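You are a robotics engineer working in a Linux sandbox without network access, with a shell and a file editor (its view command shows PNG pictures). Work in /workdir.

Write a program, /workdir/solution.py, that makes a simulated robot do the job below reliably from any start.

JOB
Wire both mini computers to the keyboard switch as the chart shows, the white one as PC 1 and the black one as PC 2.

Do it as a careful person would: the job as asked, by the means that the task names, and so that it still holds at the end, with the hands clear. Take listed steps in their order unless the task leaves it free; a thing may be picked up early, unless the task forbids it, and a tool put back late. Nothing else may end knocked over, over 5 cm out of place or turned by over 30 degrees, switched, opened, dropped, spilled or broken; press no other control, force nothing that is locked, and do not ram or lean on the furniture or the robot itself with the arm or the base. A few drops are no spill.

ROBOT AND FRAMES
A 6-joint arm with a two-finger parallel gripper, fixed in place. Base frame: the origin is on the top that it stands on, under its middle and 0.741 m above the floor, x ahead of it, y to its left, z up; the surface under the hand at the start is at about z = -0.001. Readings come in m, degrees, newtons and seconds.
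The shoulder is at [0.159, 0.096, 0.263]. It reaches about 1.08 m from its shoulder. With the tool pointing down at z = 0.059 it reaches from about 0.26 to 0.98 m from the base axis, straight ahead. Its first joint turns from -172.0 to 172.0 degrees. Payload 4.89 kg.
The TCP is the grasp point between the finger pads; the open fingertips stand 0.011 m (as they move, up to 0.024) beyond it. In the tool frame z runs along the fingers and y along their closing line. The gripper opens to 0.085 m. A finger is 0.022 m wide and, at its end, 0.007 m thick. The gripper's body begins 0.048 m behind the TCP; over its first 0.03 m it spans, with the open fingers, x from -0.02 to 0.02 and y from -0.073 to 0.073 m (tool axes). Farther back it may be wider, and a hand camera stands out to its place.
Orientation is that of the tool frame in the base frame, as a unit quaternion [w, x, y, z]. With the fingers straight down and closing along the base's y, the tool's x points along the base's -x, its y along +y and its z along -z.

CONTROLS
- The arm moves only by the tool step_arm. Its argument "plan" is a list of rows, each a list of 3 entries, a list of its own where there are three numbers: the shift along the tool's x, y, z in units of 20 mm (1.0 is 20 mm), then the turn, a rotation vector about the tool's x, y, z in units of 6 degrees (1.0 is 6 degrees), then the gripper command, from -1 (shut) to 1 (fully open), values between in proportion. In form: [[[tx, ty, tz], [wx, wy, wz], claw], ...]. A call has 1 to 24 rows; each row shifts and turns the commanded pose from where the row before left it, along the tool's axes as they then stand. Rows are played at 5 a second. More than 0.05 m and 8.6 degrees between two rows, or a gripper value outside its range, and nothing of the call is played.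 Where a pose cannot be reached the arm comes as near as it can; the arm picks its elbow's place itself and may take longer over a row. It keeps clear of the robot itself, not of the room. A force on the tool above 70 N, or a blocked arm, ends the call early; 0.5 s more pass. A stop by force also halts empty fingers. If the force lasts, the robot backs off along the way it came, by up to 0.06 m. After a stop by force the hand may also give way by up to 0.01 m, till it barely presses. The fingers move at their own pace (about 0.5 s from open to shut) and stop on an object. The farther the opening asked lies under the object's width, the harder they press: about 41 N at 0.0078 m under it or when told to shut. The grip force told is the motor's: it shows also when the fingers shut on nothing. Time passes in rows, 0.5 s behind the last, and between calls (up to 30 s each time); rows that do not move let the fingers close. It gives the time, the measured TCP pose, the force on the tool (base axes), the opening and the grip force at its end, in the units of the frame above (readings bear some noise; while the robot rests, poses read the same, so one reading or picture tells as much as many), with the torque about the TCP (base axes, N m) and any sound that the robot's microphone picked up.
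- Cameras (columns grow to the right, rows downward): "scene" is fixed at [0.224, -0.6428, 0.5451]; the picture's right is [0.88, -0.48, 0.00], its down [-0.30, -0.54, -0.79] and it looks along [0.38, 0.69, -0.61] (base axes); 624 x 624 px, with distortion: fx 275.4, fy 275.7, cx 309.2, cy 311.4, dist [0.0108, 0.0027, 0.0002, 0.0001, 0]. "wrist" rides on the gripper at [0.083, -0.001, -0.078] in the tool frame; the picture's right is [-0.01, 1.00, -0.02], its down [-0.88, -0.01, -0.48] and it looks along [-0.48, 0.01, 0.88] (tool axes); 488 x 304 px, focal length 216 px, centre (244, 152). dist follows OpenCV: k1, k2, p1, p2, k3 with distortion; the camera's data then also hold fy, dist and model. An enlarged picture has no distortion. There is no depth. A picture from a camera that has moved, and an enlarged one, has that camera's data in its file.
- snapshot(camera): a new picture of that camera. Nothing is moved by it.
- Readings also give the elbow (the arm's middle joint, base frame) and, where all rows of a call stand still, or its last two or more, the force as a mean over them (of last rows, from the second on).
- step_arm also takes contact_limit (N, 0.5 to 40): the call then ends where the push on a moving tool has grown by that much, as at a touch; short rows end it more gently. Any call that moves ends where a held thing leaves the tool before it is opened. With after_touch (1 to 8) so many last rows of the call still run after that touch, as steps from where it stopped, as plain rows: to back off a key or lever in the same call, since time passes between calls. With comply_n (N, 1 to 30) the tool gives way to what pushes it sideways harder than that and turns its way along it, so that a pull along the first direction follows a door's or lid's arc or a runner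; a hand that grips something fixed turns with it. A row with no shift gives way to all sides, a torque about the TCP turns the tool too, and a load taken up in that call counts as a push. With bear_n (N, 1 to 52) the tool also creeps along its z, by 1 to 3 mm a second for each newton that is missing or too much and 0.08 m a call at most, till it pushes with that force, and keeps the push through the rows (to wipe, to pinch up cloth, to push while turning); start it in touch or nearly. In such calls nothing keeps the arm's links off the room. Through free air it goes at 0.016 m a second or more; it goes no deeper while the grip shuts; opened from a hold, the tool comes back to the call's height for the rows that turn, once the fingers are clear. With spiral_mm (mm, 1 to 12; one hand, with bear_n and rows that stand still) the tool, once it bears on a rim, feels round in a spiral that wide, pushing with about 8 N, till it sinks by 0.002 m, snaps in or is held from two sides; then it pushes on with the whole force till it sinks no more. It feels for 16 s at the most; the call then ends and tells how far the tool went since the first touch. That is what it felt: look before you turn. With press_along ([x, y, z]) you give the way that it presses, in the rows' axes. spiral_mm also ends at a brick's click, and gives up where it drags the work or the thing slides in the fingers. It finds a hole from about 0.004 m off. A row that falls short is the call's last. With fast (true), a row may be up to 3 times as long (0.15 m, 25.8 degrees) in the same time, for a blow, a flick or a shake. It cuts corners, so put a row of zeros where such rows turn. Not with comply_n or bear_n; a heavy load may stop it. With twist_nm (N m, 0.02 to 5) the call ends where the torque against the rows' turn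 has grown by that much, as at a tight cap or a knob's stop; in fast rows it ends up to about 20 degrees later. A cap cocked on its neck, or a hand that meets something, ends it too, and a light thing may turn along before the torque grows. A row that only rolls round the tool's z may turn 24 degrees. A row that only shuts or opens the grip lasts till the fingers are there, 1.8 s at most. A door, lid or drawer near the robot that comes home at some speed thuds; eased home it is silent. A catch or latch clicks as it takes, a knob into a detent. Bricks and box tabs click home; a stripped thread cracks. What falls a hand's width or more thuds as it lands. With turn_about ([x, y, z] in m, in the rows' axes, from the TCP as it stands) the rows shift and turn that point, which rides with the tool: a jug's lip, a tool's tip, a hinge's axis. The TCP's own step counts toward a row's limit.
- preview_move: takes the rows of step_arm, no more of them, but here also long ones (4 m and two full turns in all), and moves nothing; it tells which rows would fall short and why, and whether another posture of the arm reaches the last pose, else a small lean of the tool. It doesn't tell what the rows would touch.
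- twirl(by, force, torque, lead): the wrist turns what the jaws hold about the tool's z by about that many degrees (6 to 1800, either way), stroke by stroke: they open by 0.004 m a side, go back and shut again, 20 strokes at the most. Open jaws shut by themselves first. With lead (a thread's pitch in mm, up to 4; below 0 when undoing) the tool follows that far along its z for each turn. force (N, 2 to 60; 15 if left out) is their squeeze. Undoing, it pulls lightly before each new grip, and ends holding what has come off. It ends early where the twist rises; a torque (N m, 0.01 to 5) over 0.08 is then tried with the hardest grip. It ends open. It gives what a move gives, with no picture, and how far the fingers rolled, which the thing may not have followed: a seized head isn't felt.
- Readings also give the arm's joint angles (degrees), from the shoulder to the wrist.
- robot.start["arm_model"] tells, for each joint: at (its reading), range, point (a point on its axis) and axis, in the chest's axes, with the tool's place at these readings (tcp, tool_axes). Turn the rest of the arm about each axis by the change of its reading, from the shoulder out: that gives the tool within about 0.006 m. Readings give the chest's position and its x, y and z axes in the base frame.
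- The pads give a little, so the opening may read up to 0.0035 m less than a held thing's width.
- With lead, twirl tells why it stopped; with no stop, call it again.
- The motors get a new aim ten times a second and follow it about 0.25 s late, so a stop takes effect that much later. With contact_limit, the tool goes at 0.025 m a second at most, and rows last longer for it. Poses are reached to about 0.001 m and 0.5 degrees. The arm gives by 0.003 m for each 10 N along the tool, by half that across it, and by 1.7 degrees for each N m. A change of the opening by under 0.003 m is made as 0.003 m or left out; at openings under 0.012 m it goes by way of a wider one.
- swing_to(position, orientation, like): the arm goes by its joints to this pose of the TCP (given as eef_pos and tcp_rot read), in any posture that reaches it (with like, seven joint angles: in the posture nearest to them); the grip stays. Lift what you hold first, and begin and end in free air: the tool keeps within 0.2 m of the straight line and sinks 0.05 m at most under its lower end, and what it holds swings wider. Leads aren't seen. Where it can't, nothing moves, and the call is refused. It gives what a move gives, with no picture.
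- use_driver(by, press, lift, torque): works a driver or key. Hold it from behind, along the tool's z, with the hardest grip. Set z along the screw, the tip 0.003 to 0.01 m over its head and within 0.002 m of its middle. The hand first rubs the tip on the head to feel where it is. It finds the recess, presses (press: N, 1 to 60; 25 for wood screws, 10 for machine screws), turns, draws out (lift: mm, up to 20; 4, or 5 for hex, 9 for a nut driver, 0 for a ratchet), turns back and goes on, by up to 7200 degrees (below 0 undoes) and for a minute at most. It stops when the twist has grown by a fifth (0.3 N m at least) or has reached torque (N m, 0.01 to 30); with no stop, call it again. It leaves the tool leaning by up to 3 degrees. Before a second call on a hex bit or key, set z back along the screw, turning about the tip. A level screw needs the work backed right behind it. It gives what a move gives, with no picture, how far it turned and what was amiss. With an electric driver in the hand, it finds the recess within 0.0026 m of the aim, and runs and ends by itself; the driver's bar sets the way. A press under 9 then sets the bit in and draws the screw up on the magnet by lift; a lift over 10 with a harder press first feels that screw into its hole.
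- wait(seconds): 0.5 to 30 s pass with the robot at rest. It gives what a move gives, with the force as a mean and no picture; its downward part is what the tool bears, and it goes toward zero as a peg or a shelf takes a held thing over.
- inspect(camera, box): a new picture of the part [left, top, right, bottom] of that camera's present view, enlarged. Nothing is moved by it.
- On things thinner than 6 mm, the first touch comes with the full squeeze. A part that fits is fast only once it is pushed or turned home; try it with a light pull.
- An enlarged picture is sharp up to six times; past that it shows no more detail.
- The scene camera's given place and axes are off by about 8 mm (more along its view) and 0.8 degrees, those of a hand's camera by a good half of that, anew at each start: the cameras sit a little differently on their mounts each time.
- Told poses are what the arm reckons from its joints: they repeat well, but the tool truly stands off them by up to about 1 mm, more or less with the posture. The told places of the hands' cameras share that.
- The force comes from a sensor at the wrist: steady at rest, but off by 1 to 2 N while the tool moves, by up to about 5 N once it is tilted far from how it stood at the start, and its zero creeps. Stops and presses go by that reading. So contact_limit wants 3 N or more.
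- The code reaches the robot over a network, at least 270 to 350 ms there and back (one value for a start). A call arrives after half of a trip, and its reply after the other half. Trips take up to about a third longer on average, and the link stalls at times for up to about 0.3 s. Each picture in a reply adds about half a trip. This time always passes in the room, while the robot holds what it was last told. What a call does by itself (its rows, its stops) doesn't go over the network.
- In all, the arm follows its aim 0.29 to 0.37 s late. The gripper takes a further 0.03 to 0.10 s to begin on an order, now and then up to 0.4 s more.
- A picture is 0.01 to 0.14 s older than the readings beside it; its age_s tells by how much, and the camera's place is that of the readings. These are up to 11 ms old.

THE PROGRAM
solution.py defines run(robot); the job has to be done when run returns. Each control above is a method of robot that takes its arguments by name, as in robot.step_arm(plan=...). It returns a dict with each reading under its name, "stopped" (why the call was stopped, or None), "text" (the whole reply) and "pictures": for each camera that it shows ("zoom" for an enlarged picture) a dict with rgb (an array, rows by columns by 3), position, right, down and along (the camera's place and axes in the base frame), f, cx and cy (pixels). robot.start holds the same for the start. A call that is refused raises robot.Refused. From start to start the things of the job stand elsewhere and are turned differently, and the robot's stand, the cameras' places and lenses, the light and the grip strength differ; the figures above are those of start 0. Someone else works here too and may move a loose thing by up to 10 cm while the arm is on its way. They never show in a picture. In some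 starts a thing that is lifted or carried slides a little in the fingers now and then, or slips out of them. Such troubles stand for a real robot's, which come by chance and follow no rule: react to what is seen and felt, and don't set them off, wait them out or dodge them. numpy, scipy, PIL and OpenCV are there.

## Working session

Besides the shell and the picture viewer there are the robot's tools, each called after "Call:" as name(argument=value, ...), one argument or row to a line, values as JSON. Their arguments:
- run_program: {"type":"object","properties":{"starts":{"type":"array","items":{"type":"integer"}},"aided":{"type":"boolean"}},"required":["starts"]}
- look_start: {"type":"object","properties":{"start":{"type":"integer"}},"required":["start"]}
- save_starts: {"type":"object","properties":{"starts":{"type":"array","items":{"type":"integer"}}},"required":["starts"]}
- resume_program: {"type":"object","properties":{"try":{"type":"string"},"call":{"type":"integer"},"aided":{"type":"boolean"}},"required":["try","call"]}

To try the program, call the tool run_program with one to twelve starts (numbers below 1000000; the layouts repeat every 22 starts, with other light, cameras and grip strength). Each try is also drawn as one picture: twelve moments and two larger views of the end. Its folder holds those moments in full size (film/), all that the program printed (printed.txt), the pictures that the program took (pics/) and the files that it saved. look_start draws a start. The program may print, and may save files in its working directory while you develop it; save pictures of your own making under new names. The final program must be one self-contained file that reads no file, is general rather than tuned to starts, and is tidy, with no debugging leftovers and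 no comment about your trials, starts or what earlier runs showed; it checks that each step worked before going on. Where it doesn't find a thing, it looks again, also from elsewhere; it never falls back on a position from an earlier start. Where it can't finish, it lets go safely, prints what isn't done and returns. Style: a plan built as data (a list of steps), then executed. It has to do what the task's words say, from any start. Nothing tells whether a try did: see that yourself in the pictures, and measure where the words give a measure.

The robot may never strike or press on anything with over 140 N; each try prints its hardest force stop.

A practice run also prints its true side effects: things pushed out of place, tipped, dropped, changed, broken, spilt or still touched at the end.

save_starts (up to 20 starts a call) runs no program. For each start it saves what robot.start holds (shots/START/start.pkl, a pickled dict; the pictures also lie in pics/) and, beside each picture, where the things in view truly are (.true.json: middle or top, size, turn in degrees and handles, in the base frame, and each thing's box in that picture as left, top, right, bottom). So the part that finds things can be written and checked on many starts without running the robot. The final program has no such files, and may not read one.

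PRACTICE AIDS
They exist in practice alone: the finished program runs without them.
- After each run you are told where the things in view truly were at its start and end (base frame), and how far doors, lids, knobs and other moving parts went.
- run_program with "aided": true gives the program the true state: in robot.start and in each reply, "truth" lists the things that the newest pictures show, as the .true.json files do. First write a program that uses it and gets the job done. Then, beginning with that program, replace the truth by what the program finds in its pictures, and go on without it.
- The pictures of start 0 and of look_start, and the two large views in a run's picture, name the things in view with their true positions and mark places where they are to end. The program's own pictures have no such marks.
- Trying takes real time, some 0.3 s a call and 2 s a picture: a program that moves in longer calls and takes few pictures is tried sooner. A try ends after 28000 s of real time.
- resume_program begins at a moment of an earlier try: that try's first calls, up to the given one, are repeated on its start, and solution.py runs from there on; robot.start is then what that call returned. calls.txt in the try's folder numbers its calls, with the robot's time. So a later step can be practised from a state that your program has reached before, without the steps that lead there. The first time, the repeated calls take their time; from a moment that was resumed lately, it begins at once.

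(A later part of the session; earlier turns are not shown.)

```bash
cd /workdir && sed -n 520,1000p solution.py
```

```text
    def fit(self, nominal, measured):
        """Takes the level frame and the scale that suit measured points of the switch."""
        model, seen = ((points[:, 0] + 1j * points[:, 1]) for points in (nominal * MM, measured))
        model = model - model.mean()
        factor = np.vdot(model, seen - seen.mean()) / np.vdot(model, model)
        axes = level_axes(np.angle(factor, deg=True))
        self.scale = abs(factor)
        self.frame = Pose(measured.mean(0) - axes @ nominal.mean(0) * self.scale * MM, axes)


def draw_letters(canvas, letters, row, height, pitch):
    """Draws bold capitals, each between its left and right edge, about the middle column."""
    for letter, left, right in letters:
        glyph = np.zeros((140, 140), np.uint8)
        cv2.putText(glyph, letter, (20, 115), cv2.FONT_HERSHEY_SIMPLEX, 4, 255, 20)
        x, y, wide, high = cv2.boundingRect(glyph)
        first, last = (round(canvas.shape[1] / 2 + edge / pitch) for edge in (left, right))
        top, bottom = (round(row + 0.5 + side * height / pitch / 2) for side in (-1, 1))
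        canvas[top:bottom, first:last] = cv2.resize(
            glyph[y:y + high, x:x + wide], (last - first, bottom - top),
            interpolation=cv2.INTER_AREA) / 255


def find_title(view):
    """A rough bench from the orange 'PC 1 | PC 2' on the switch's top, or None."""
    pitch = 2
    title = np.zeros((111, 111), np.float32)
    draw_letters(title, SWITCH_TITLE, 55, TITLE_HEIGHT, pitch)
    title[45:66, 55] = 0.7
    title = cv2.GaussianBlur(title, (0, 0), 1.0)
    under = np.append(view.camera.place[:2], SWITCH_HEIGHT * MM)
    grid = plane_grid(under, toward(0), toward(-90), 1.1, 1.1, pitch * MM)
    orange = view.sample(np.clip(view.tint("orange") - 0.05, 0, 0.15), grid)
    orange[::2, ::2] += 0.025
    found = []
    for heading, scale in itertools.product(range(0, 360, 4), (0.88, 0.94, 1.0, 1.06)):
        pattern = cv2.warpAffine(title, cv2.getRotationMatrix2D((55, 55), heading, scale), (111, 111))
        found.append((*best_match(orange, pattern), heading, scale))
    score, cell, heading, scale = max(found)
    if score < 0.6:
        return None
    axes = level_axes(heading)
    return Bench(Pose(grid[cell] - axes @ TITLE_MIDDLE * scale * MM, axes), scale)


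def title_marks(view, bench):
    """Pixels of the middles of those title letters that show whole, by letter index."""
    pitch = 0.25
    right, inward, _ = bench.frame.axes.T
    grid = plane_grid(bench.at(TITLE_MIDDLE), right, -inward, 0.25, 0.1, pitch * bench.scale * MM)
    orange = view.sample(view.tint("orange"), grid)
    title = np.zeros((111, 741), np.float32)
    draw_letters(title, SWITCH_TITLE, 55, TITLE_HEIGHT, pitch)
    score, cell = best_match(cv2.GaussianBlur(np.clip(orange, 0, None), (0, 0), 5),
                             cv2.GaussianBlur(title, (0, 0), 5))
    if score < 0.45:
        return {}
    peak = cv2.dilate(cv2.GaussianBlur(orange, (0, 0), 2), np.ones((25, 25), np.uint8))
    count, _, stats, middles = cv2.connectedComponentsWithStats(
        np.uint8(orange > np.maximum(0.45 * peak, 0.04)))
    expected = bench.at(TITLE_MIDDLES) + grid[cell] - bench.at(TITLE_MIDDLE)
    marks = {}
    for blob in range(1, count):
        wide, high = stats[blob, 2:4] * pitch
        place = grid[0, 0] + (right * middles[blob, 0] - inward * middles[blob, 1]) * pitch * bench.scale * MM
        misses = np.linalg.norm(expected - place, axis=1)
        _, left, right_edge = SWITCH_TITLE[misses.argmin()]
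        if misses.min() < 8 * MM and abs(high - TITLE_HEIGHT) < 3 and abs(wide - right_edge + left) < 3:
            marks[int(misses.argmin())] = view.project(place)
    return marks


def label_patterns(letters, width, pitch):
    """Pictures of a label, each with whether the case is lighter than the lettering."""
    label = np.zeros((round(5 / pitch) * 2 + 1, round(width / pitch / 2) * 2 + 1), np.float32)
    draw_letters(label, letters, len(label) // 2, LABEL_HEIGHT, pitch)
    label = cv2.GaussianBlur(label, (0, 0), 1.2)
    return (label, False), (-label, True)


def find_computer(view, bench, side):
    """How far along the fronts a computer's pair of labels shows, or None."""
    pitch, size = 0.5, bench.scale * MM
    letters = [(letter, left + middle, right + middle)
               for colour, middle in zip(LABELS, PORT_PAIRS[0][1:])
               for letter, left, right in LABELS[colour]]
    grid = plane_grid(bench.at((0, 0, SOCKET_HEIGHT + LABEL_ABOVE_SOCKET), side),
                      bench.frame.axes[:, 0], -UP, 170 * size, 36 * size, pitch * size)
    image = view.sample(view.grey(), grid)
    score, cell = max(best_match(image, label) for label, _ in label_patterns(letters, 86, pitch))
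    return bench.frame.into(grid[cell])[0] if score > 0.5 else None


def soft_box(x, y, width, height, blur):
    return ((special.erf((x + width / 2) / blur) - special.erf((x - width / 2) / blur))
            * (special.erf((y + height / 2) / blur) - special.erf((y - height / 2) / blur)) / 4)


def read_socket(view, bench, place):
    """Finds a socket near a place by its label and rim.

    Returns its pixel, the colour of lead that the label asks for and whether the
    case is lighter than the lettering; None if it does not show."""
    pitch, size = 0.25, bench.scale * MM
    right, grey = bench.frame.axes[:, 0], view.grey()
    above = UP * LABEL_ABOVE_SOCKET * size
    grid = plane_grid(place + above, right, -UP, 54 * size, 28 * size, pitch * size)
    image = view.sample(grey, grid)
    score, cell, colour, light = max((*best_match(image, label), colour, light) for colour in LABELS
                                     for label, light in label_patterns(LABELS[colour], 36, pitch))
    middle = grid[cell] - above
    grid = plane_grid(middle, right, -UP, 21 * size, 11 * size, 0.15 * size)
    if score < 0.55 or not view.shows(grid).all():
        return None
    values = view.sample(grey, grid).ravel()
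    x, y = (((grid - middle) @ axis).ravel() / size for axis in (right, UP))
    width, height = HOLES[colour]

    def misfit(guess):
        across, upward, blur = x - guess[0], y - guess[1], guess[2]
        parts = np.column_stack([np.ones_like(x), x, y, soft_box(across, upward, width, height, blur),
                                 soft_box(across, upward, width + 2 * RIM, height + 2 * RIM, blur)])
        return parts @ np.linalg.lstsq(parts, values, rcond=None)[0] - values

    fit = optimize.least_squares(misfit, [0, 0, 0.4], bounds=([-2, -2, 0.1], [2, 2, 1.2]))
    if fit.fun.var() > 0.5 * values.var() or np.abs(fit.x[:2]).max() > 1.2:
        return None
    return view.project(middle + (fit.x[0] * right + fit.x[1] * UP) * size), colour, light


def adjust(camera, sightings, guesses):
    """Solves for the hand camera's mount error and the sighted points together.

    A sighting is (view, point index, pixel, weight)."""
    by_view = {}
    for view, *rest in sightings:
        by_view.setdefault(view, []).append(rest)
    groups = [(view, *map(np.array, zip(*rows))) for view, rows in by_view.items()]

    def misfit(values):
        camera.mount_error[:] = values[:6]
        points = values[6:].reshape(-1, 3)
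        parts = [values[:3] * 0.02, values[3:6] * 0.0002, (points - guesses).ravel() * 0.003]
        for view, indices, pixels, weights in groups:
            distances = np.linalg.norm(points[indices] - view.told.place, axis=1)
            parts.append(((view.project(points[indices]) - pixels)
                          * (weights * distances / view.focal)[:, None]).ravel())
        return np.concatenate(parts) / MM

    fit = optimize.least_squares(misfit, np.append(camera.mount_error, guesses), x_scale="jac",
                                 loss="soft_l1", f_scale=0.15, max_nfev=40)
    misfit(fit.x)
    return fit.x[6:].reshape(-1, 3)


class BenchSurvey:
    """Collects sightings of the title letters and the sockets, and solves for them."""

    LETTERS = len(TITLE_MIDDLES)
    NOMINAL = np.vstack([TITLE_MIDDLES, [(x, 0, SOCKET_HEIGHT) for pair in PORT_PAIRS for x in pair[1:]]])
    SIDES = np.append(np.zeros(LETTERS, int), np.repeat([pair[0] for pair in PORT_PAIRS], 2))

    def __init__(self, arm, camera, bench):
        self.arm, self.camera, self.bench = arm, camera, bench
        self.title_views = []
        self.socket_views = []
        self.readings = {}
        self.measured = {}
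        arm.obstacles.update(bench.obstacles())

    def points(self):
        return np.array([self.measured.get(index, self.bench.at(nominal, side))
                         for index, (nominal, side) in enumerate(zip(self.NOMINAL, self.SIDES))])

    def shoot_title(self):
        corners = box_corners((-105, -5, SWITCH_HEIGHT), (105, 52, SWITCH_HEIGHT))
        self.title_views.append(self.camera.picture(self.bench.at(corners)))

    def look_at_title(self, aside, swing, *viewpoint):
        self.camera.face(self.bench.at(np.add(TITLE_MIDDLE, (aside, 0, 0))),
                         self.bench.inward + swing, *viewpoint)
        self.shoot_title()

    def face_front(self, side, middle, swing, *viewpoint):
        self.camera.face(self.bench.at((middle, 0, SOCKET_HEIGHT + 12), side),
                         self.bench.inward + swing, *viewpoint)

    def shoot_front(self, side, left, right):
        return self.camera.picture(self.bench.at(box_corners((left, 0, 28), (right, 0, 66)), side))

    def look_at_ports(self, pairs, *viewpoint):
        middle = np.mean([PORT_PAIRS[pair][1:] for pair in pairs])
        self.face_front(PORT_PAIRS[pairs[0]][0], middle, *viewpoint)
        for pair in pairs:
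            side, left, right = PORT_PAIRS[pair]
            self.socket_views.append((self.shoot_front(side, left - 25, right + 25), pair))

    def look_for_computer(self, side):
        for viewpoint, distance in itertools.product(COMPUTER_VIEWS, COMPUTER_SEARCH):
            self.bench.middles[side] = side * distance
            self.face_front(side, 0, *viewpoint)
            middle = find_computer(self.shoot_front(side, -85, 85), self.bench, side)
            if middle is not None:
                self.bench.middles[side] = middle
                self.arm.obstacles.update(self.bench.obstacles())
                return
        raise Failed("a computer was not found")

    def solve(self):
        points = self.points()
        sightings = [(view, index, pixel, 0.4) for view in self.title_views
                     for index, pixel in title_marks(view, self.bench).items()]
        self.readings = {index: [] for index in range(self.LETTERS, len(points))}
        for (view, pair), port in itertools.product(self.socket_views, (0, 1)):
            index = self.LETTERS + 2 * pair + port
            reading = read_socket(view, self.bench, points[index])
            if reading is not None:
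                sightings.append((view, index, reading[0], 1.0))
                self.readings[index].append(reading[1:])
        fixed = np.bincount([sighting[1] for sighting in sightings], minlength=len(points)) >= 2
        on_switch = fixed & (self.SIDES == 0)
        if on_switch.sum() < 3:
            raise Failed("the switch's lettering could not be measured")
        points = adjust(self.camera, sightings, points)
        self.measured = {index: points[index] for index in np.flatnonzero(fixed)}
        self.bench.fit(self.NOMINAL[on_switch], points[on_switch])
        self.arm.obstacles.update(self.bench.obstacles())

    def unsure_pairs(self):
        return sorted({(index - self.LETTERS) // 2 for index, readings in self.readings.items()
                       if len(readings) < 2 or len(set(readings)) > 1})

    def run(self):
        for viewpoint in TITLE_VIEWS:
            self.look_at_title(*viewpoint)
        self.solve()
        for viewpoint in BASELINE_VIEWS:
            self.look_at_title(*viewpoint)
        for viewpoint in SWITCH_VIEWS:
            self.look_at_ports((1, 2), *viewpoint)
            self.shoot_title()
        self.solve()
        for pair in (0, 3):
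            self.look_for_computer(PORT_PAIRS[pair][0])
            for viewpoint in COMPUTER_VIEWS:
                self.look_at_ports((pair,), *viewpoint)
        self.solve()
        for viewpoint in SPARE_VIEWS:
            for pair in self.unsure_pairs():
                self.look_at_ports((pair,), *viewpoint)
                self.solve()
        self.name_sockets()

    def name_sockets(self):
        for index, readings in self.readings.items():
            if len(readings) < 2:
                raise Failed("a socket was not found")
            colour, light = max(readings, key=readings.count)
            computer = "the white computer" if light else "the black computer"
            device = {1: "PC 1", 2: "PC 2"}.get((index - self.LETTERS) // 2, computer)
            pose = Pose(self.measured[index], level_axes(self.bench.inward))
            self.bench.sockets.append(Socket(device, colour, pose))
        if len({str(socket) for socket in self.bench.sockets}) < len(self.readings):
            raise Failed("the sockets could not be told apart")


def measure_bench(arm, camera):
    """Looks round for the switch, then measures it and the computers; None if that fails."""
    first = heading_of(arm.aim.place)
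    arm.slide(arm.aim.shifted(UP * max(SEARCH_HEIGHT - arm.aim.place[2], 0)), 0.03)
    for swing, change in itertools.product(SEARCH_SWINGS, SEARCH_BEARINGS):
        bearing = first + change
        try:
            arm.travel(Pose(SEARCH_RADIUS * toward(bearing) + SEARCH_HEIGHT * UP,
                            tool_axes(bearing + swing, 25)), contact_limit=15)
            bench = find_title(camera.picture())
            if bench is not None:
                BenchSurvey(arm, camera, bench).run()
                return bench
        except SETBACKS as reason:
            print(f"Looking for the devices: {reason}")
            camera.mount_error[:] = 0
    return None


# ------------------------------------------------------------------- leads
# A plug's frame lies in the middle of its body, with x toward its metal tongue.

PLUG_BODIES = {"red": (30, 21, 12), "blue": (28, 17, 10)}
PLUG_ROUNDING = 0.0014
TONGUE = 0.0085
SLEEVE = 0.01
CORD_LENGTH = 0.4
CORD_STEP = 0.008
FINGER_GAPS = (0.006, 0.004, 0.0025)


@dataclass(eq=False)
class Plug:
    colour: str
    size: np.ndarray
    pose: Pose
    socket: Socket = None
    mate: object = None
    cord: np.ndarray = None

    @classmethod
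    def seated(cls, bench, socket):
        size = np.array(PLUG_BODIES[socket.colour]) * bench.scale * MM
        pose = Pose(socket.pose.out((-size[0] / 2, 0, 0)), socket.pose.axes)
        return cls(socket.colour, size, pose, socket)

    @property
    def tail(self):
        return self.pose.out((-self.size[0] / 2 - SLEEVE, 0, 0))

    @property
    def on_edge(self):
        return self.size[2] > self.size[1]

    @property
    def diagonal_roll(self):
        return heading_of(self.size[1:]) - 2

    def width_for(self, pose):
        """How wide the body is along the y of a pose, the line on which the fingers close."""
        return np.abs(pose.axes[:, 1] @ self.pose.axes) @ self.size

    def surroundings(self, margin):
        half = (self.size / 2 + margin) * (1, 1, 0)
        return self.pose.out(box_corners(-half, half))


def loop_between(first, second):
    """The rough course of a slack cord between two plugs."""
    part = np.linspace(0, 1, 32)[:, None]
    guides = (first.tail, first.pose.out((-0.24, 0, 0)), second.pose.out((-0.2, 0, 0)), second.tail)
    return sum(special.comb(3, i) * part ** i * (1 - part) ** (3 - i) * guide
               for i, guide in enumerate(guides))


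def lead_tint(view, bench, colour):
    """The view's tint without the cases, whose glossy fronts mirror the plugs."""
    tint = view.tint(colour)
    for case in bench.cases():
        corners = view.project(bench.frame.out(box_corners(*case)))
        cv2.fillConvexPoly(tint, cv2.convexHull(np.int32(np.clip(corners, -2e4, 2e4))), 0)
    return tint


def strips(back, front, near, far):
    """Points on two level strips that mirror each other about the x axis."""
    along, across = (np.linspace(a, b, int(abs(b - a) / (2 * MM)) + 2)
                     for a, b in ((back, front), (near, far)))
    return np.array(list(itertools.product(along, np.append(across, -across), [0.0])))


def plug_pattern(size):
    """Weighted groups of points: where a plug shows its colour and where it does not."""
    end, side = size[:2] / 2
    return ((strips(-end + MM, end - MM, MM, side - MM), 1.0),
            (strips(-end - 14 * MM, -end - 2 * MM, 0, MM), 0.4),
            (strips(-end, end, side + 2 * MM, side + 3 * MM), -0.6),
            (strips(end + 2 * MM, end + 6 * MM, MM, side / 2), -0.5),
            (strips(-end - 12 * MM, -end - 4 * MM, 6 * MM, 7 * MM), -0.3))


class TableMap:
    """The leads, laid flat from pictures taken at one viewpoint.  Its layers show each colour
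    (solid, faint), all that is in a finger's way (taken), the plugs (bodies) and all that
    stands higher than a lying cord (high)."""

    def __init__(self, bench, views, area, pitch):
        self.bench, self.pitch, self.eye = bench, pitch, views[0].camera.place
        low, high = np.array(area)
        right, inward, _ = bench.frame.axes.T
        middle = bench.frame.out((low + high) / 2)
        self.grid = plane_grid(middle, right, inward, *(high - low)[:2], pitch)
        self.frame = Pose(self.grid[0, 0], bench.frame.axes)
        self.solid, self.faint = {}, {}
        for colour in PLUG_BODIES:
            tints = [view.sample(lead_tint(view, bench, colour), self.grid) for view in views]
            layer = cv2.GaussianBlur(np.max(tints, axis=0), (0, 0), 0.6)
            layer /= max(self.blurred(layer, 0.009).max(), 0.2)
            self.solid[colour] = np.clip((layer - 0.25) / 0.4, 0, 1)
            self.faint[colour] = np.clip((layer - 0.12) / 0.25, 0, 1)
        self.taken = np.float32(np.max(list(self.solid.values()), axis=0) > 0.3)
        disc = cv2.getStructuringElement(cv2.MORPH_ELLIPSE, (round(0.011 / pitch),) * 2)
        self.bodies = cv2.morphologyEx(self.taken, cv2.MORPH_OPEN, disc)
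        self.high = self.bodies.copy()
        self.hanging = np.zeros_like(self.taken)

    def blurred(self, layer, width):
        return cv2.blur(layer, (round(width / self.pitch) | 1,) * 2)

    def read(self, layer, points):
        cells = np.moveaxis(self.frame.into(points)[..., 1::-1], -1, 0) / self.pitch
        return ndimage.map_coordinates(layer, cells, order=1)

    def cells(self, points):
        return np.int32(np.round(self.frame.into(points)[:, :2] / self.pitch))

    def mark_tongues(self, plugs):
        for plug, layer in itertools.product(plugs, (self.taken, self.high)):
            end = plug.size[0] / 2
            tongue = plug.pose.out(strips(end, end + TONGUE, 0, 0.007))
            cv2.fillConvexPoly(layer, cv2.convexHull(self.cells(tongue)), 1)

    def mark_hanging(self, other):
        """What lies elsewhere in the map from another viewpoint is not on the table."""
        moved = self.taken * (1 - cv2.dilate(other.taken, np.ones((3, 3))))
        self.hanging = cv2.morphologyEx(moved, cv2.MORPH_OPEN, np.ones((2, 2)))
        self.high = np.maximum(self.high, self.hanging)

    def shows(self, plug):
        top = plug.pose.out(strips(-0.012, 0, 0, 0.005))
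        return self.read(self.solid[plug.colour], self.flattened(top)).mean() > 0.5

    def other_colour_at(self, points, colour):
        return any(self.read(layer, points).max() > 0.5
                   for other, layer in self.solid.items() if other != colour)

    def covers(self, plug):
        """Whether a cord runs over a plug, so that it would come between the fingers."""
        end, side = plug.size[:2] / 2
        ahead = plug.pose.out(strips(end + 0.003, end + 0.006, 0, side + 0.001))
        return (self.other_colour_at(plug.pose.out(strips(-end, end, 0, side - 0.001)), plug.colour)
                or self.read(self.hanging, ahead).max() > 0.9)

    def openings(self, frame, width, over_cords=False):
        """The openings, widest first, at which the fingers fit beside a thing."""
        def is_free(layer, reach):
            ground = strips(-0.012, 0.012, width / 2 + 0.003, width / 2 + reach + MM)
            return self.read(layer, frame.out(ground)).max() < 0.9

        return [width + 2 * gap for gap in FINGER_GAPS
                if is_free(self.high if over_cords else self.taken, gap + FINGER_THICKNESS)
                and (over_cords or is_free(self.bodies, gap + FINGER_BULGE))]

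    def cord_openings(self, frame, colour):
        crossed = self.other_colour_at(frame.out(strips(-0.012, 0.012, 0, 0.007)), colour)
        return [] if crossed else self.openings(frame, 0.008)

    def centred_on_cord(self, frame, colour):
        line = strips(-0.012, 0.012, 0, 0.001)
        frames = [frame @ Pose((0, shift * MM, 0)) for shift in sorted(range(-8, 9), key=abs)]
        return max(frames, key=lambda frame: self.read(self.solid[colour], frame.out(line)).mean().round(1))

    def room_for(self, plug, courses):
        """A layer of distances to the leads and to the courses that cords are yet to take,
        but not to the plug and the cord that moves with it."""
        taken = self.taken.copy()
        for points, width in ((plug.surroundings(0), 0.02), (plug.cord[:12], 0.009)):
            cv2.polylines(taken, [self.cells(points)], False, 0, round(width / self.pitch))
        for course in courses:
            cv2.polylines(taken, [self.cells(course)], False, 1, round(0.02 / self.pitch))
        return ndimage.distance_transform_edt(taken == 0) * self.pitch

    def flattened(self, points):
        """Where points above the table appear in the map."""
        rays = points - self.eye
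        return self.eye + rays * (self.frame.place[2] - self.eye[2]) / rays[..., 2:]

    def loose_plugs(self, colour, seated):
        """The plugs that lie on the table, flat or on edge, the plainest first."""
        layer = self.solid[colour]
        places = self.grid[self.blurred(layer, 0.01) > 0.5]
        for plug in seated:
            if plug.colour == colour:
                places = places[np.linalg.norm(places - self.flattened(plug.pose.place), axis=1) > 0.02]
        flat = np.array(PLUG_BODIES[colour]) * self.bench.scale * MM
        choices, scores = [], []
        for size, doubt in ((flat, 0), (flat[[0, 2, 1]], 0.15)):
            pattern = plug_pattern(size)
            for axes in map(level_axes, range(0, 360, 8)):
                choices.append((size, axes))
                scores.append(sum(weight * self.read(layer, places[:, None] + points @ axes.T).mean(1)
                                  for points, weight in pattern) - doubt)
        scores, plugs = np.array(scores), []
        while scores.size and scores.max() > 0.75:
            choice, index = np.unravel_index(scores.argmax(), scores.shape)
```

```bash
cd /workdir && sed -n 1000,1440p solution.py
```

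```text
            choice, index = np.unravel_index(scores.argmax(), scores.shape)
            size, axes = choices[choice]
            pose = Pose(np.append(places[index, :2], self.bench.table + size[2] / 2), axes)
            plugs.append(Plug(colour, size, pose))
            reach = size / 2 + (0.012, 0.005, 1)
            scores[:, box_distance(pose.into(places), -reach, reach) < 0] = 0
        return plugs

    def trace(self, plug, others):
        """Follows the cord from a plug; gives the cost and path of reaching each other plug."""
        bends = np.radians([-28, -15, -6, 0, 6, 15, 28])
        paths = self.flattened(plug.tail)[None, None]
        angles, costs = np.radians([plug.pose.heading + 180]), np.zeros(1)
        arrivals = {other: (np.inf, None) for other in others}
        for length in np.arange(CORD_STEP, 1.25 * CORD_LENGTH, CORD_STEP):
            parents = np.repeat(np.arange(len(costs)), len(bends))
            angles = (angles[:, None] + bends).ravel()
            ways = np.column_stack([np.cos(angles), np.sin(angles), np.zeros(len(angles))])
            places = paths[parents, -1] + ways * CORD_STEP
            costs = (costs[:, None] + 2 * bends ** 2).ravel() + 1
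            costs -= self.read(self.faint[plug.colour], places)
            order = np.argsort(costs)
            cells = np.round(np.column_stack([places[:, :2] / 0.004, angles / 0.3]))[order]
            kept = order[np.sort(np.unique(cells, axis=0, return_index=True)[1])[:400]]
            paths = np.concatenate([paths[parents[kept]], places[kept, None]], axis=1)
            angles, costs, ways = angles[kept], costs[kept], ways[kept]
            for other in others:
                misses = np.linalg.norm(paths[:, -1] - self.flattened(other.tail), axis=1)
                totals = (costs + misses / 0.005 + 3 * (1 - ways @ other.pose.axes[:, 0])
                          + ((length - CORD_LENGTH) / 0.03) ** 2)
                if totals.min() < arrivals[other][0]:
                    arrivals[other] = totals.min(), paths[totals.argmin()]
        return arrivals

    def pair_up(self, plugs, may_pair):
        """Tells each of the four plugs of a colour its mate and the course of its cord."""
        ways = {plug: self.trace(plug, set(plugs) - {plug}) for plug in plugs}
        pairings = [list(zip(order, order[::-1])) for order in itertools.permutations(plugs)]
        pairings = [pairs for pairs in pairings if all(may_pair(*pair) for pair in pairs)]
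        for plug, mate in min(pairings, key=lambda pairs: sum(ways[a][b][0] for a, b in pairs)):
            plug.mate, plug.cord = mate, ways[plug][mate][1]


def find_outline(view, tint, pose, corners, reach):
    """Points on a box that make its outline in a view.  With each: the outward step in pixels
    per metre, and the pixel near it at which the tint ends (NaN where it does not)."""
    pixels = view.project(pose.out(corners))
    per_metre = view.focal / np.linalg.norm(pose.place - view.camera.place)
    hull = cv2.convexHull(np.float32(pixels), returnPoints=False).ravel()
    points, normals = [], []
    for first, second in zip(hull, np.roll(hull, -1)):
        across, down = pixels[second] - pixels[first]
        count = int(np.hypot(across, down) / per_metre / (0.5 * MM))
        points += list(np.linspace(corners[first], corners[second], count))
        normals += [(down, -across)] * count
    points, normals = np.array(points), unit(np.array(normals)) * per_metre
    steps = PLUG_ROUNDING + np.arange(-reach - 0.6, reach + 0.6, 0.1) * MM
    lines = view.project(pose.out(points))[:, None] + steps[:, None] * normals[:, None]
    profiles = ndimage.map_coordinates(tint, lines.T[::-1], order=1, mode="nearest").T
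    falls = profiles[:, :-8] + profiles[:, 2:-6] - profiles[:, 6:-2] - profiles[:, 8:]
    edges = lines[np.arange(len(lines)), falls.argmax(1) + 4]
    edges[falls.max(1) < max(0.4 * np.median(profiles.max(1)), 0.06)] = np.nan
    return points, normals, edges


def beside_sleeve(points):
    return (points[:, 0] <= points[:, 0].min()) & (np.abs(points[:, 1]) > 4 * MM)


def but_the_front(points):
    return points[:, 0] < points[:, 0].max()


def fit_plug(views, plug, freedom, part=None):
    """Fits a plug's outline, or a part of it, by the chosen ones of x, y, z, roll, pitch and yaw.

    Returns the pose and the share of the outline that lies on an edge of the plug's colour."""
    tints = [cv2.GaussianBlur(view.tint(plug.colour), (0, 0), 1.0) for view in views]
    corners = box_corners(PLUG_ROUNDING - plug.size / 2, plug.size / 2 - PLUG_ROUNDING)
    pose = plug.pose

    def moved(values):
        change = values @ np.eye(6)[list(freedom)]
        return pose @ Pose(change[:3] * MM, turn(change[3:]))

    def misses(values):
        parts = []
        for view, (points, normals, edges) in zip(views, outlines):
            offsets = np.sum((edges - view.project(moved(values).out(points))) * normals, axis=1)
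            offsets /= np.sum(normals ** 2, axis=1)
            parts.append(offsets[part(points)] if part else offsets)
        return (np.concatenate(parts) - PLUG_ROUNDING) / MM

    for reach in (7, 4, 2, 1.2):
        outlines = [find_outline(*pair, pose, corners, reach) for pair in zip(views, tints)]
        fit = optimize.least_squares(lambda values: np.append(np.nan_to_num(misses(values)), 0.05 * values),
                                     np.zeros(len(freedom)), loss="cauchy", f_scale=reach / 6)
        share = np.mean(np.abs(misses(fit.x)) < 0.8)
        pose = moved(fit.x)
    return pose, share


# -------------------------------------------------------------------- hand
# A hold is the tool's pose in the frame of the plug that it takes.  A gap is
# how far a plug stands off its place in the socket.

LEANS = (12, 18, 24, 28, 32, 36, 40, 45, 50)
DIAGONAL_LEANS = (36, 32, 28, 24, 18)
LEAST_ROOM = 0.003
STEADY_LEVER = 0.112
TIGHT_WRIST_DISTANCE = 0.17
ABOVE_CORDS = 0.055
CORD_REACH = 0.22
STAGING = (-0.07, 0, 0.02)
AIM_OFFSETS = ((0, 0), (0, -1.5), (0, 1.5), (1.8, 0), (-1.8, 0))
IN_MOUTH = 0.0065
ENTERED = 0.003
STIFFNESS = 3000
GIVE_PER_NEWTON = 0.045 * MM
MOST_GIVE = 0.0012
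MOST_LAG = 0.007
HARMLESS_TILT = 1.0
SNAG_FORCE = 8
SNAPPED_FORCE = 14
PROBING_FORCE = 14
HOME_FORCE = 55


def tip_corners(opening):
    half = np.array([FINGER_HALF_WIDTH, opening / 2 + FINGER_THICKNESS, 0])
    return box_corners(-half, half) + UP * FINGER_END


def tip_pose(frame, lean, opening, level):
    """The tool with its pads about a frame's origin and its lowest corner at a level."""
    axes = tool_axes(0, lean)
    pose = frame @ Pose((0.008 * axes[0, 2] - 0.0025, 0, 0) - axes[:, 2] * FINGER_END, axes)
    return pose.shifted(UP * (level - pose.out(tip_corners(opening))[:, 2].min()))


def plain_hold(plug, lean):
    """The hold on a plug that was taken as it lay flat on the table."""
    return tip_pose(Pose(), lean, plug.size[1], -plug.size[2] / 2)


def diagonal_hold(plug, lean, side):
    """A hold on two opposite edges of a plug that stands free in a socket."""
    axes = turn([side * plug.diagonal_roll, 0, 0]) @ tool_axes(0, lean)
    return Pose(-axes[:, 2] * (FINGER_END - 0.008), axes)


def pushing_hold(plug, roll, lean):
    """The fingertips' front corners on the back of the body, either side of the sleeve."""
    axes = turn([roll, 0, 0]) @ tool_axes(0, lean)
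    back = (-plug.size[0] / 2, 0, -0.5 * MM)
    return Pose(back - axes @ (FINGER_HALF_WIDTH, 0, FINGER_END), axes)


class Hand:
    """Picks plugs up, carries them and pushes them into sockets."""

    def __init__(self, arm, camera, bench):
        self.arm, self.camera, self.bench = arm, camera, bench
        self.plug = None
        self.hold = None
        self.held_width = None
        self.free_force = None

    def is_holding(self):
        return self.plug is not None and self.arm.opening > MM

    def reaches(self, pose, opening, approach=UP * ABOVE_CORDS):
        return all(self.arm.clearance(pose.shifted(approach * part), opening) > LEAST_ROOM
                   for part in (0, 0.5, 1))

    def reaches_down(self, pose, opening):
        """Whether the hand can come down on a pose, with its fingertips passing the cases."""
        tips = self.bench.frame.into(pose.out(tip_corners(opening)))[:, :2]
        return (all(box_distance(tips, low[:2], high[:2]).min() > 0.002 for low, high in self.bench.cases())
                and self.reaches(pose, opening))

    def reaches_socket(self, socket, hold):
        home = Plug.seated(self.bench, socket)
        return all(self.reaches(home.pose @ hold, home.size[1] + 0.009, home.pose.axes @ approach)
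                   for approach in (STAGING, (-0.015, 0, 0), (-0.01, 0, 0.025)))

    def leans_for(self, socket):
        """The leans of the hand, the best first: upright, except near the base, where the
        folded arm is so stiff that it chatters in contact unless the wrist has some lever."""
        home, model = Plug.seated(self.bench, socket), self.arm.model

        def cost(lean):
            posture = model.posture(home.pose @ plain_hold(home, lean))
            return (lean + 3000 * max(STEADY_LEVER - model.lever(posture, socket.pose.place), 0)
                    + 500 * max(TIGHT_WRIST_DISTANCE - posture[1], 0))

        return sorted(LEANS, key=cost)

    def holds_for(self, socket):
        """The plain holds with which a plug can go into a socket."""
        holds = (plain_hold(Plug.seated(self.bench, socket), lean) for lean in LEANS)
        return [hold for hold in holds if self.reaches_socket(socket, hold)]

    def move(self, goal, step=0.01, **options):
        if not self.arm.slide(goal, step, **options):
            raise Failed("the hand met something or lost its load")
        self.arm.settle()

    def grip_at(self, goal, opening, to_table):
        """Comes down on a pose and shuts the fingers.  If they are to reach the table, they
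        feel for it first; gives how much higher than expected it is."""
        arm, rise = self.arm, 0
        arm.grip(opening)
        arm.travel(goal.shifted(UP * ABOVE_CORDS))
        heights = np.append(np.linspace(ABOVE_CORDS, 0.003, 11)[1:],
                            np.arange(2, -4 if to_table else -0.1, -0.5) * MM)
        arm.follow([goal.shifted(UP * height) for height in heights], contact_limit=4)
        if (arm.pose.place - goal.place)[2] > 0.0025:
            raise Failed("something lay under a finger")
        if to_table:
            rise = (arm.pose.place - goal.place)[2] + FINGER_ADVANCE
            arm.slide(goal.shifted(UP * (rise + 0.7 * MM)))
        arm.grip(0)
        arm.rest()
        return rise

    def pick(self, plug, goal, opening):
        """Takes a plug by its body and lifts it."""
        arm = self.arm
        rise = self.grip_at(goal, opening, to_table=True)
        if not -0.0025 < arm.opening - plug.width_for(goal) < 0.0012:
            raise Failed("the fingers did not close squarely on the plug")
        between = arm.pose.into(plug.pose.place + UP * rise) * (1, 0, 1)
        self.hold = Pose(between, goal.axes.T @ plug.pose.axes).inverse()
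        self.plug, self.held_width = plug, arm.opening
        if not plug.on_edge and abs(self.look_in_hand() or 0) > 0.003:
            self.plug = None
            raise Failed("the plug was not where it had been seen")
        depth = -self.bench.frame.into(plug.pose.place)[1]
        away = -toward(self.bench.inward) * np.clip(0.05 - depth, 0, 0.015)
        self.move(arm.aim.shifted(UP * ABOVE_CORDS + away), contact_limit=SNAG_FORCE)

    def look_in_hand(self):
        """Corrects the hold from a picture; gives by how much, or None if the plug is hidden."""
        plug = replace(self.plug, pose=self.arm.pose @ self.hold.inverse())
        view = self.camera.picture(plug.surroundings(0.015))
        for slip in (0, 0.006, 0.011):
            pose, share = fit_plug([view], replace(plug, pose=plug.pose @ Pose((-slip, 0, 0))), (0,), beside_sleeve)
            if share > 0.4:
                self.hold = pose.inverse() @ self.arm.pose
                return plug.pose.into(pose.place)[0]
        return None

    def carry_to(self, socket):
        """Brings the held plug before a socket and checks that it sits as it was taken."""
        home = Plug.seated(self.bench, socket).pose
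        self.arm.travel(home @ self.hold.shifted(STAGING), 0.02, contact_limit=SNAG_FORCE)
        self.arm.rest()
        shift = self.look_in_hand()
        if shift is None or abs(shift) > 0.001:
            raise Failed("the plug slid in the fingers")

    def tare(self):
        self.arm.rest()
        self.arm.heard.clear()
        self.free_force = self.arm.force

    def push(self, home, inward, gap):
        """Pushes straight toward a pose from a gap before it, giving way sideways: firmly once the
        plug has found the hole and until it snaps.  Then eases off; gives the gap that is left."""
        arm, straight, left, missing = self.arm, home, gap, PROBING_FORCE
        while missing > 1 and left > -0.003:
            gap -= np.clip(missing / STIFFNESS, 0.001, 0.004 if left > IN_MOUTH else 0.0025)
            goal = home.shifted(-inward * gap)
            if not arm.follow(arm.line(arm.aim, goal, 0.0012) + [goal] * 3):
                break
            force = arm.force - self.free_force
            pushing, left = -force @ inward, (home.place - arm.pose.place) @ inward
            if left - gap - pushing / STIFFNESS > MOST_LAG:
                arm.barred.append(arm.pose)
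                break
            tilt = turn_between(arm.pose.axes, straight.axes)
            give = home.place - straight.place + (force + pushing * inward) * GIVE_PER_NEWTON
            home = Pose(straight.place + np.clip(give, -MOST_GIVE, MOST_GIVE),
                        home.axes @ turn(tilt - np.clip(tilt, -HARMLESS_TILT, HARMLESS_TILT)))
            wanted = PROBING_FORCE if self.plug and left > IN_MOUTH else HOME_FORCE
            missing = (SNAPPED_FORCE if arm.snapped() else wanted) - pushing
        arm.slide(Pose(home.place - inward * (left + 0.5 * MM), straight.axes), 0.003)
        return left

    def insert(self, socket):
        """Puts the held plug into a socket, feeling for the hole; tells whether it snapped."""
        arm, inward = self.arm, socket.pose.axes[:, 0]
        self.carry_to(socket)
        home = Plug.seated(self.bench, socket).pose @ self.hold
        left = gap = TONGUE + 0.002
        for offset in AIM_OFFSETS:
            aim = home.shifted(socket.pose.axes @ (0, *offset) * MM)
            for before in (gap + 0.005, gap):
                self.move(aim.shifted(-inward * before), 0.007)
            self.tare()
            if abs(arm.opening - self.held_width) > 0.8 * MM:
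                break
            left = self.push(aim, inward, gap)
            if left < IN_MOUTH:
                break
        if not arm.snapped() and ((shift := self.look_in_hand()) is None or left - shift > ENTERED):
            self.move(arm.aim.shifted(-inward * 0.014), 0.002)
            self.move(home.shifted(socket.pose.axes @ STAGING))
            raise Failed("the plug did not go in")
        self.release(arm.opening + 0.009)
        return arm.snapped()

    def release(self, opening):
        """Opens the fingers a little and takes them out of the cords' reach.  If a cord is felt
        to hang in them, they open wide and turn to shed it."""
        arm = self.arm
        arm.grip(opening)
        self.plug = None
        arm.slide(arm.aim.shifted(unit(UP - arm.aim.axes[:, 2]) * 0.03), 0.008)
        rise = UP * max(self.bench.table + CORD_REACH - arm.aim.place[2], 0)
        outward = toward(arm.model.posture(arm.aim)[0])
        tops = (arm.aim.shifted(rise + outward * way) for way in (0, 0.02, 0.04, 0.07, 0.1))
        top = next((top for top in tops if arm.keeps_clear(arm.line(arm.aim, top, 0.02), 0.015)), arm.aim)
        for swing in (0, 30, -30, 60, -60):
            if arm.slide(top, 0.02, contact_limit=5):
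                return
            slack = arm.aim.shifted(-UP * 0.015)
            arm.slide(slack)
            turned = Pose(slack.place, level_axes(swing) @ top.axes)
            if arm.clearance(turned, FULL_OPENING) > LEAST_ROOM:
                arm.grip(FULL_OPENING)
                arm.slide(turned, contact_limit=SNAG_FORCE)

    def take_from(self, socket, hold):
        """Draws the plug out of a socket with a new hold."""
        arm, plug = self.arm, Plug.seated(self.bench, socket)
        goal = plug.pose @ hold
        arm.grip(plug.size[1] + 0.014)
        arm.travel(goal.shifted(-goal.axes[:, 2] * 0.03))
        self.move(goal, 0.005, contact_limit=SNAG_FORCE)
        arm.grip(0)
        self.plug, self.hold = plug, plug.pose.inverse() @ arm.pose
        self.move(goal.shifted(plug.pose.axes @ (-0.022, 0, 0)), 0.0015)
        self.held_width = arm.opening
        self.move(goal.shifted(plug.pose.axes @ STAGING))
        arm.rest()
        self.look_in_hand()

    def press_home(self, socket):
        """Pushes on the back of a plug that is in its socket; tells whether it snapped."""
        arm, plug = self.arm, Plug.seated(self.bench, socket)
        inward, gap = socket.pose.axes[:, 0], TONGUE + 0.001
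        holds = (pushing_hold(plug, roll, lean)
                 for roll in (0, 10, -10, 20, -20, 30, -30) for lean in (25, 32, 40, 50))
        hold = next((hold for hold in holds if self.reaches_socket(socket, hold)), None)
        if hold is None:
            raise Failed("the back of the plug cannot be reached")
        behind = (plug.pose @ hold).shifted(-inward * gap)
        arm.grip(0.02)
        arm.travel(behind.shifted(UP * 0.025))
        self.move(behind, 0.005, contact_limit=SNAG_FORCE)
        arm.grip(0.009)
        self.tare()
        self.push(plug.pose @ hold, inward, gap)
        arm.slide(arm.aim.shifted(-inward * 0.003), 0.002)
        self.release(0.02)
        return arm.snapped()

    def put_down(self, goal):
        """Lays what is held down at a pose, or short of it if the cord allows no more."""
        arm = self.arm
        arm.follow(arm.route(goal.shifted(UP * ABOVE_CORDS), 0.02) or [], contact_limit=SNAG_FORCE)
        arm.slide(arm.aim.shifted(UP * (goal.place - arm.aim.place)[2]), 0.004, contact_limit=4)
        self.release(arm.opening + 0.012)


# ------------------------------------------------------------------ layout

CONNECTIONS = ({"the white computer", "PC 1"}, {"the black computer", "PC 2"})
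LEAD_AREA = ((-0.5, -0.38, 0.005), (0.55, 0.04, 0.005))
OVERVIEWS = ((0.02, 0, 0.55), (-0.1, 15, 0.55), (0.15, -12, 0.55), (0.02, 25, 0.6))
LEAST_VISIBLE_ROLL = 7
HANGING_STEPS = 14
BURIED = 0.025


class Layout:
    """Finds the leads, and keeps track of which plugs are in their sockets."""

    def __init__(self, arm, camera, bench):
        self.arm, self.camera, self.bench = arm, camera, bench
        self.partner = {a: b for a, b in itertools.permutations(bench.sockets, 2)
                        if a.colour == b.colour and {a.device, b.device} in CONNECTIONS}
        self.seated = {}
        self.home = set()
        self.loose = []
        self.overview = None

    def note_seated(self, socket):
        plug = self.seated[socket] = Plug.seated(self.bench, socket)
        self.arm.obstacles[socket] = (plug.pose, -plug.size / 2 - (SLEEVE, 0, 0), plug.size / 2)

    def note_empty(self, socket):
        self.seated.pop(socket, None)
        self.arm.obstacles.pop(socket, None)
        self.home.discard(socket)

    def gap_at(self, socket):
        """How far the plug in a socket stands off the front, or None if there is none."""
        plug = Plug.seated(self.bench, socket)
        for swing, slant in ((0, 8), (25, 25)):
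            self.camera.face(plug.pose.place, self.bench.inward + swing, slant, 0.24)
            view = self.camera.picture(plug.surroundings(0.015))
            pose, share = fit_plug([view], plug, (0, 1, 5), but_the_front)
            if share > 0.5:
                return -plug.pose.into(pose.place)[0]
        return None

    def may_pair(self, plug, mate):
        if plug.socket and (mate.socket or self.partner[plug.socket] in self.seated):
            return self.partner[plug.socket] is mate.socket
        return True

    def survey(self):
        """Finds all eight plugs and their cords, looking from elsewhere if need be."""
        bench = self.bench
        halves = [box_corners((left, -0.35, 0), (right, 0.02, 0))
                  for left, right in ((LEAD_AREA[0][0], 0.05), (0, LEAD_AREA[1][0]))]
        missing, self.loose = list(PLUG_BODIES), []
        for along, slant, distance in OVERVIEWS:
            self.camera.face(bench.frame.out((along, -0.16, 0)), bench.inward, slant, distance)
            self.arm.grip(FULL_OPENING)
            views = [self.camera.picture(bench.frame.out(half)) for half in halves]
            overview = self.overview = TableMap(bench, views, LEAD_AREA, 1.5 * MM)
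            for socket, plug in list(self.seated.items()):
                if not overview.shows(plug) and self.gap_at(socket) is None:
                    self.note_empty(socket)
            for colour in list(missing):
                seated = [plug for plug in self.seated.values() if plug.colour == colour]
                loose = overview.loose_plugs(colour, seated)[:4 - len(seated)]
```

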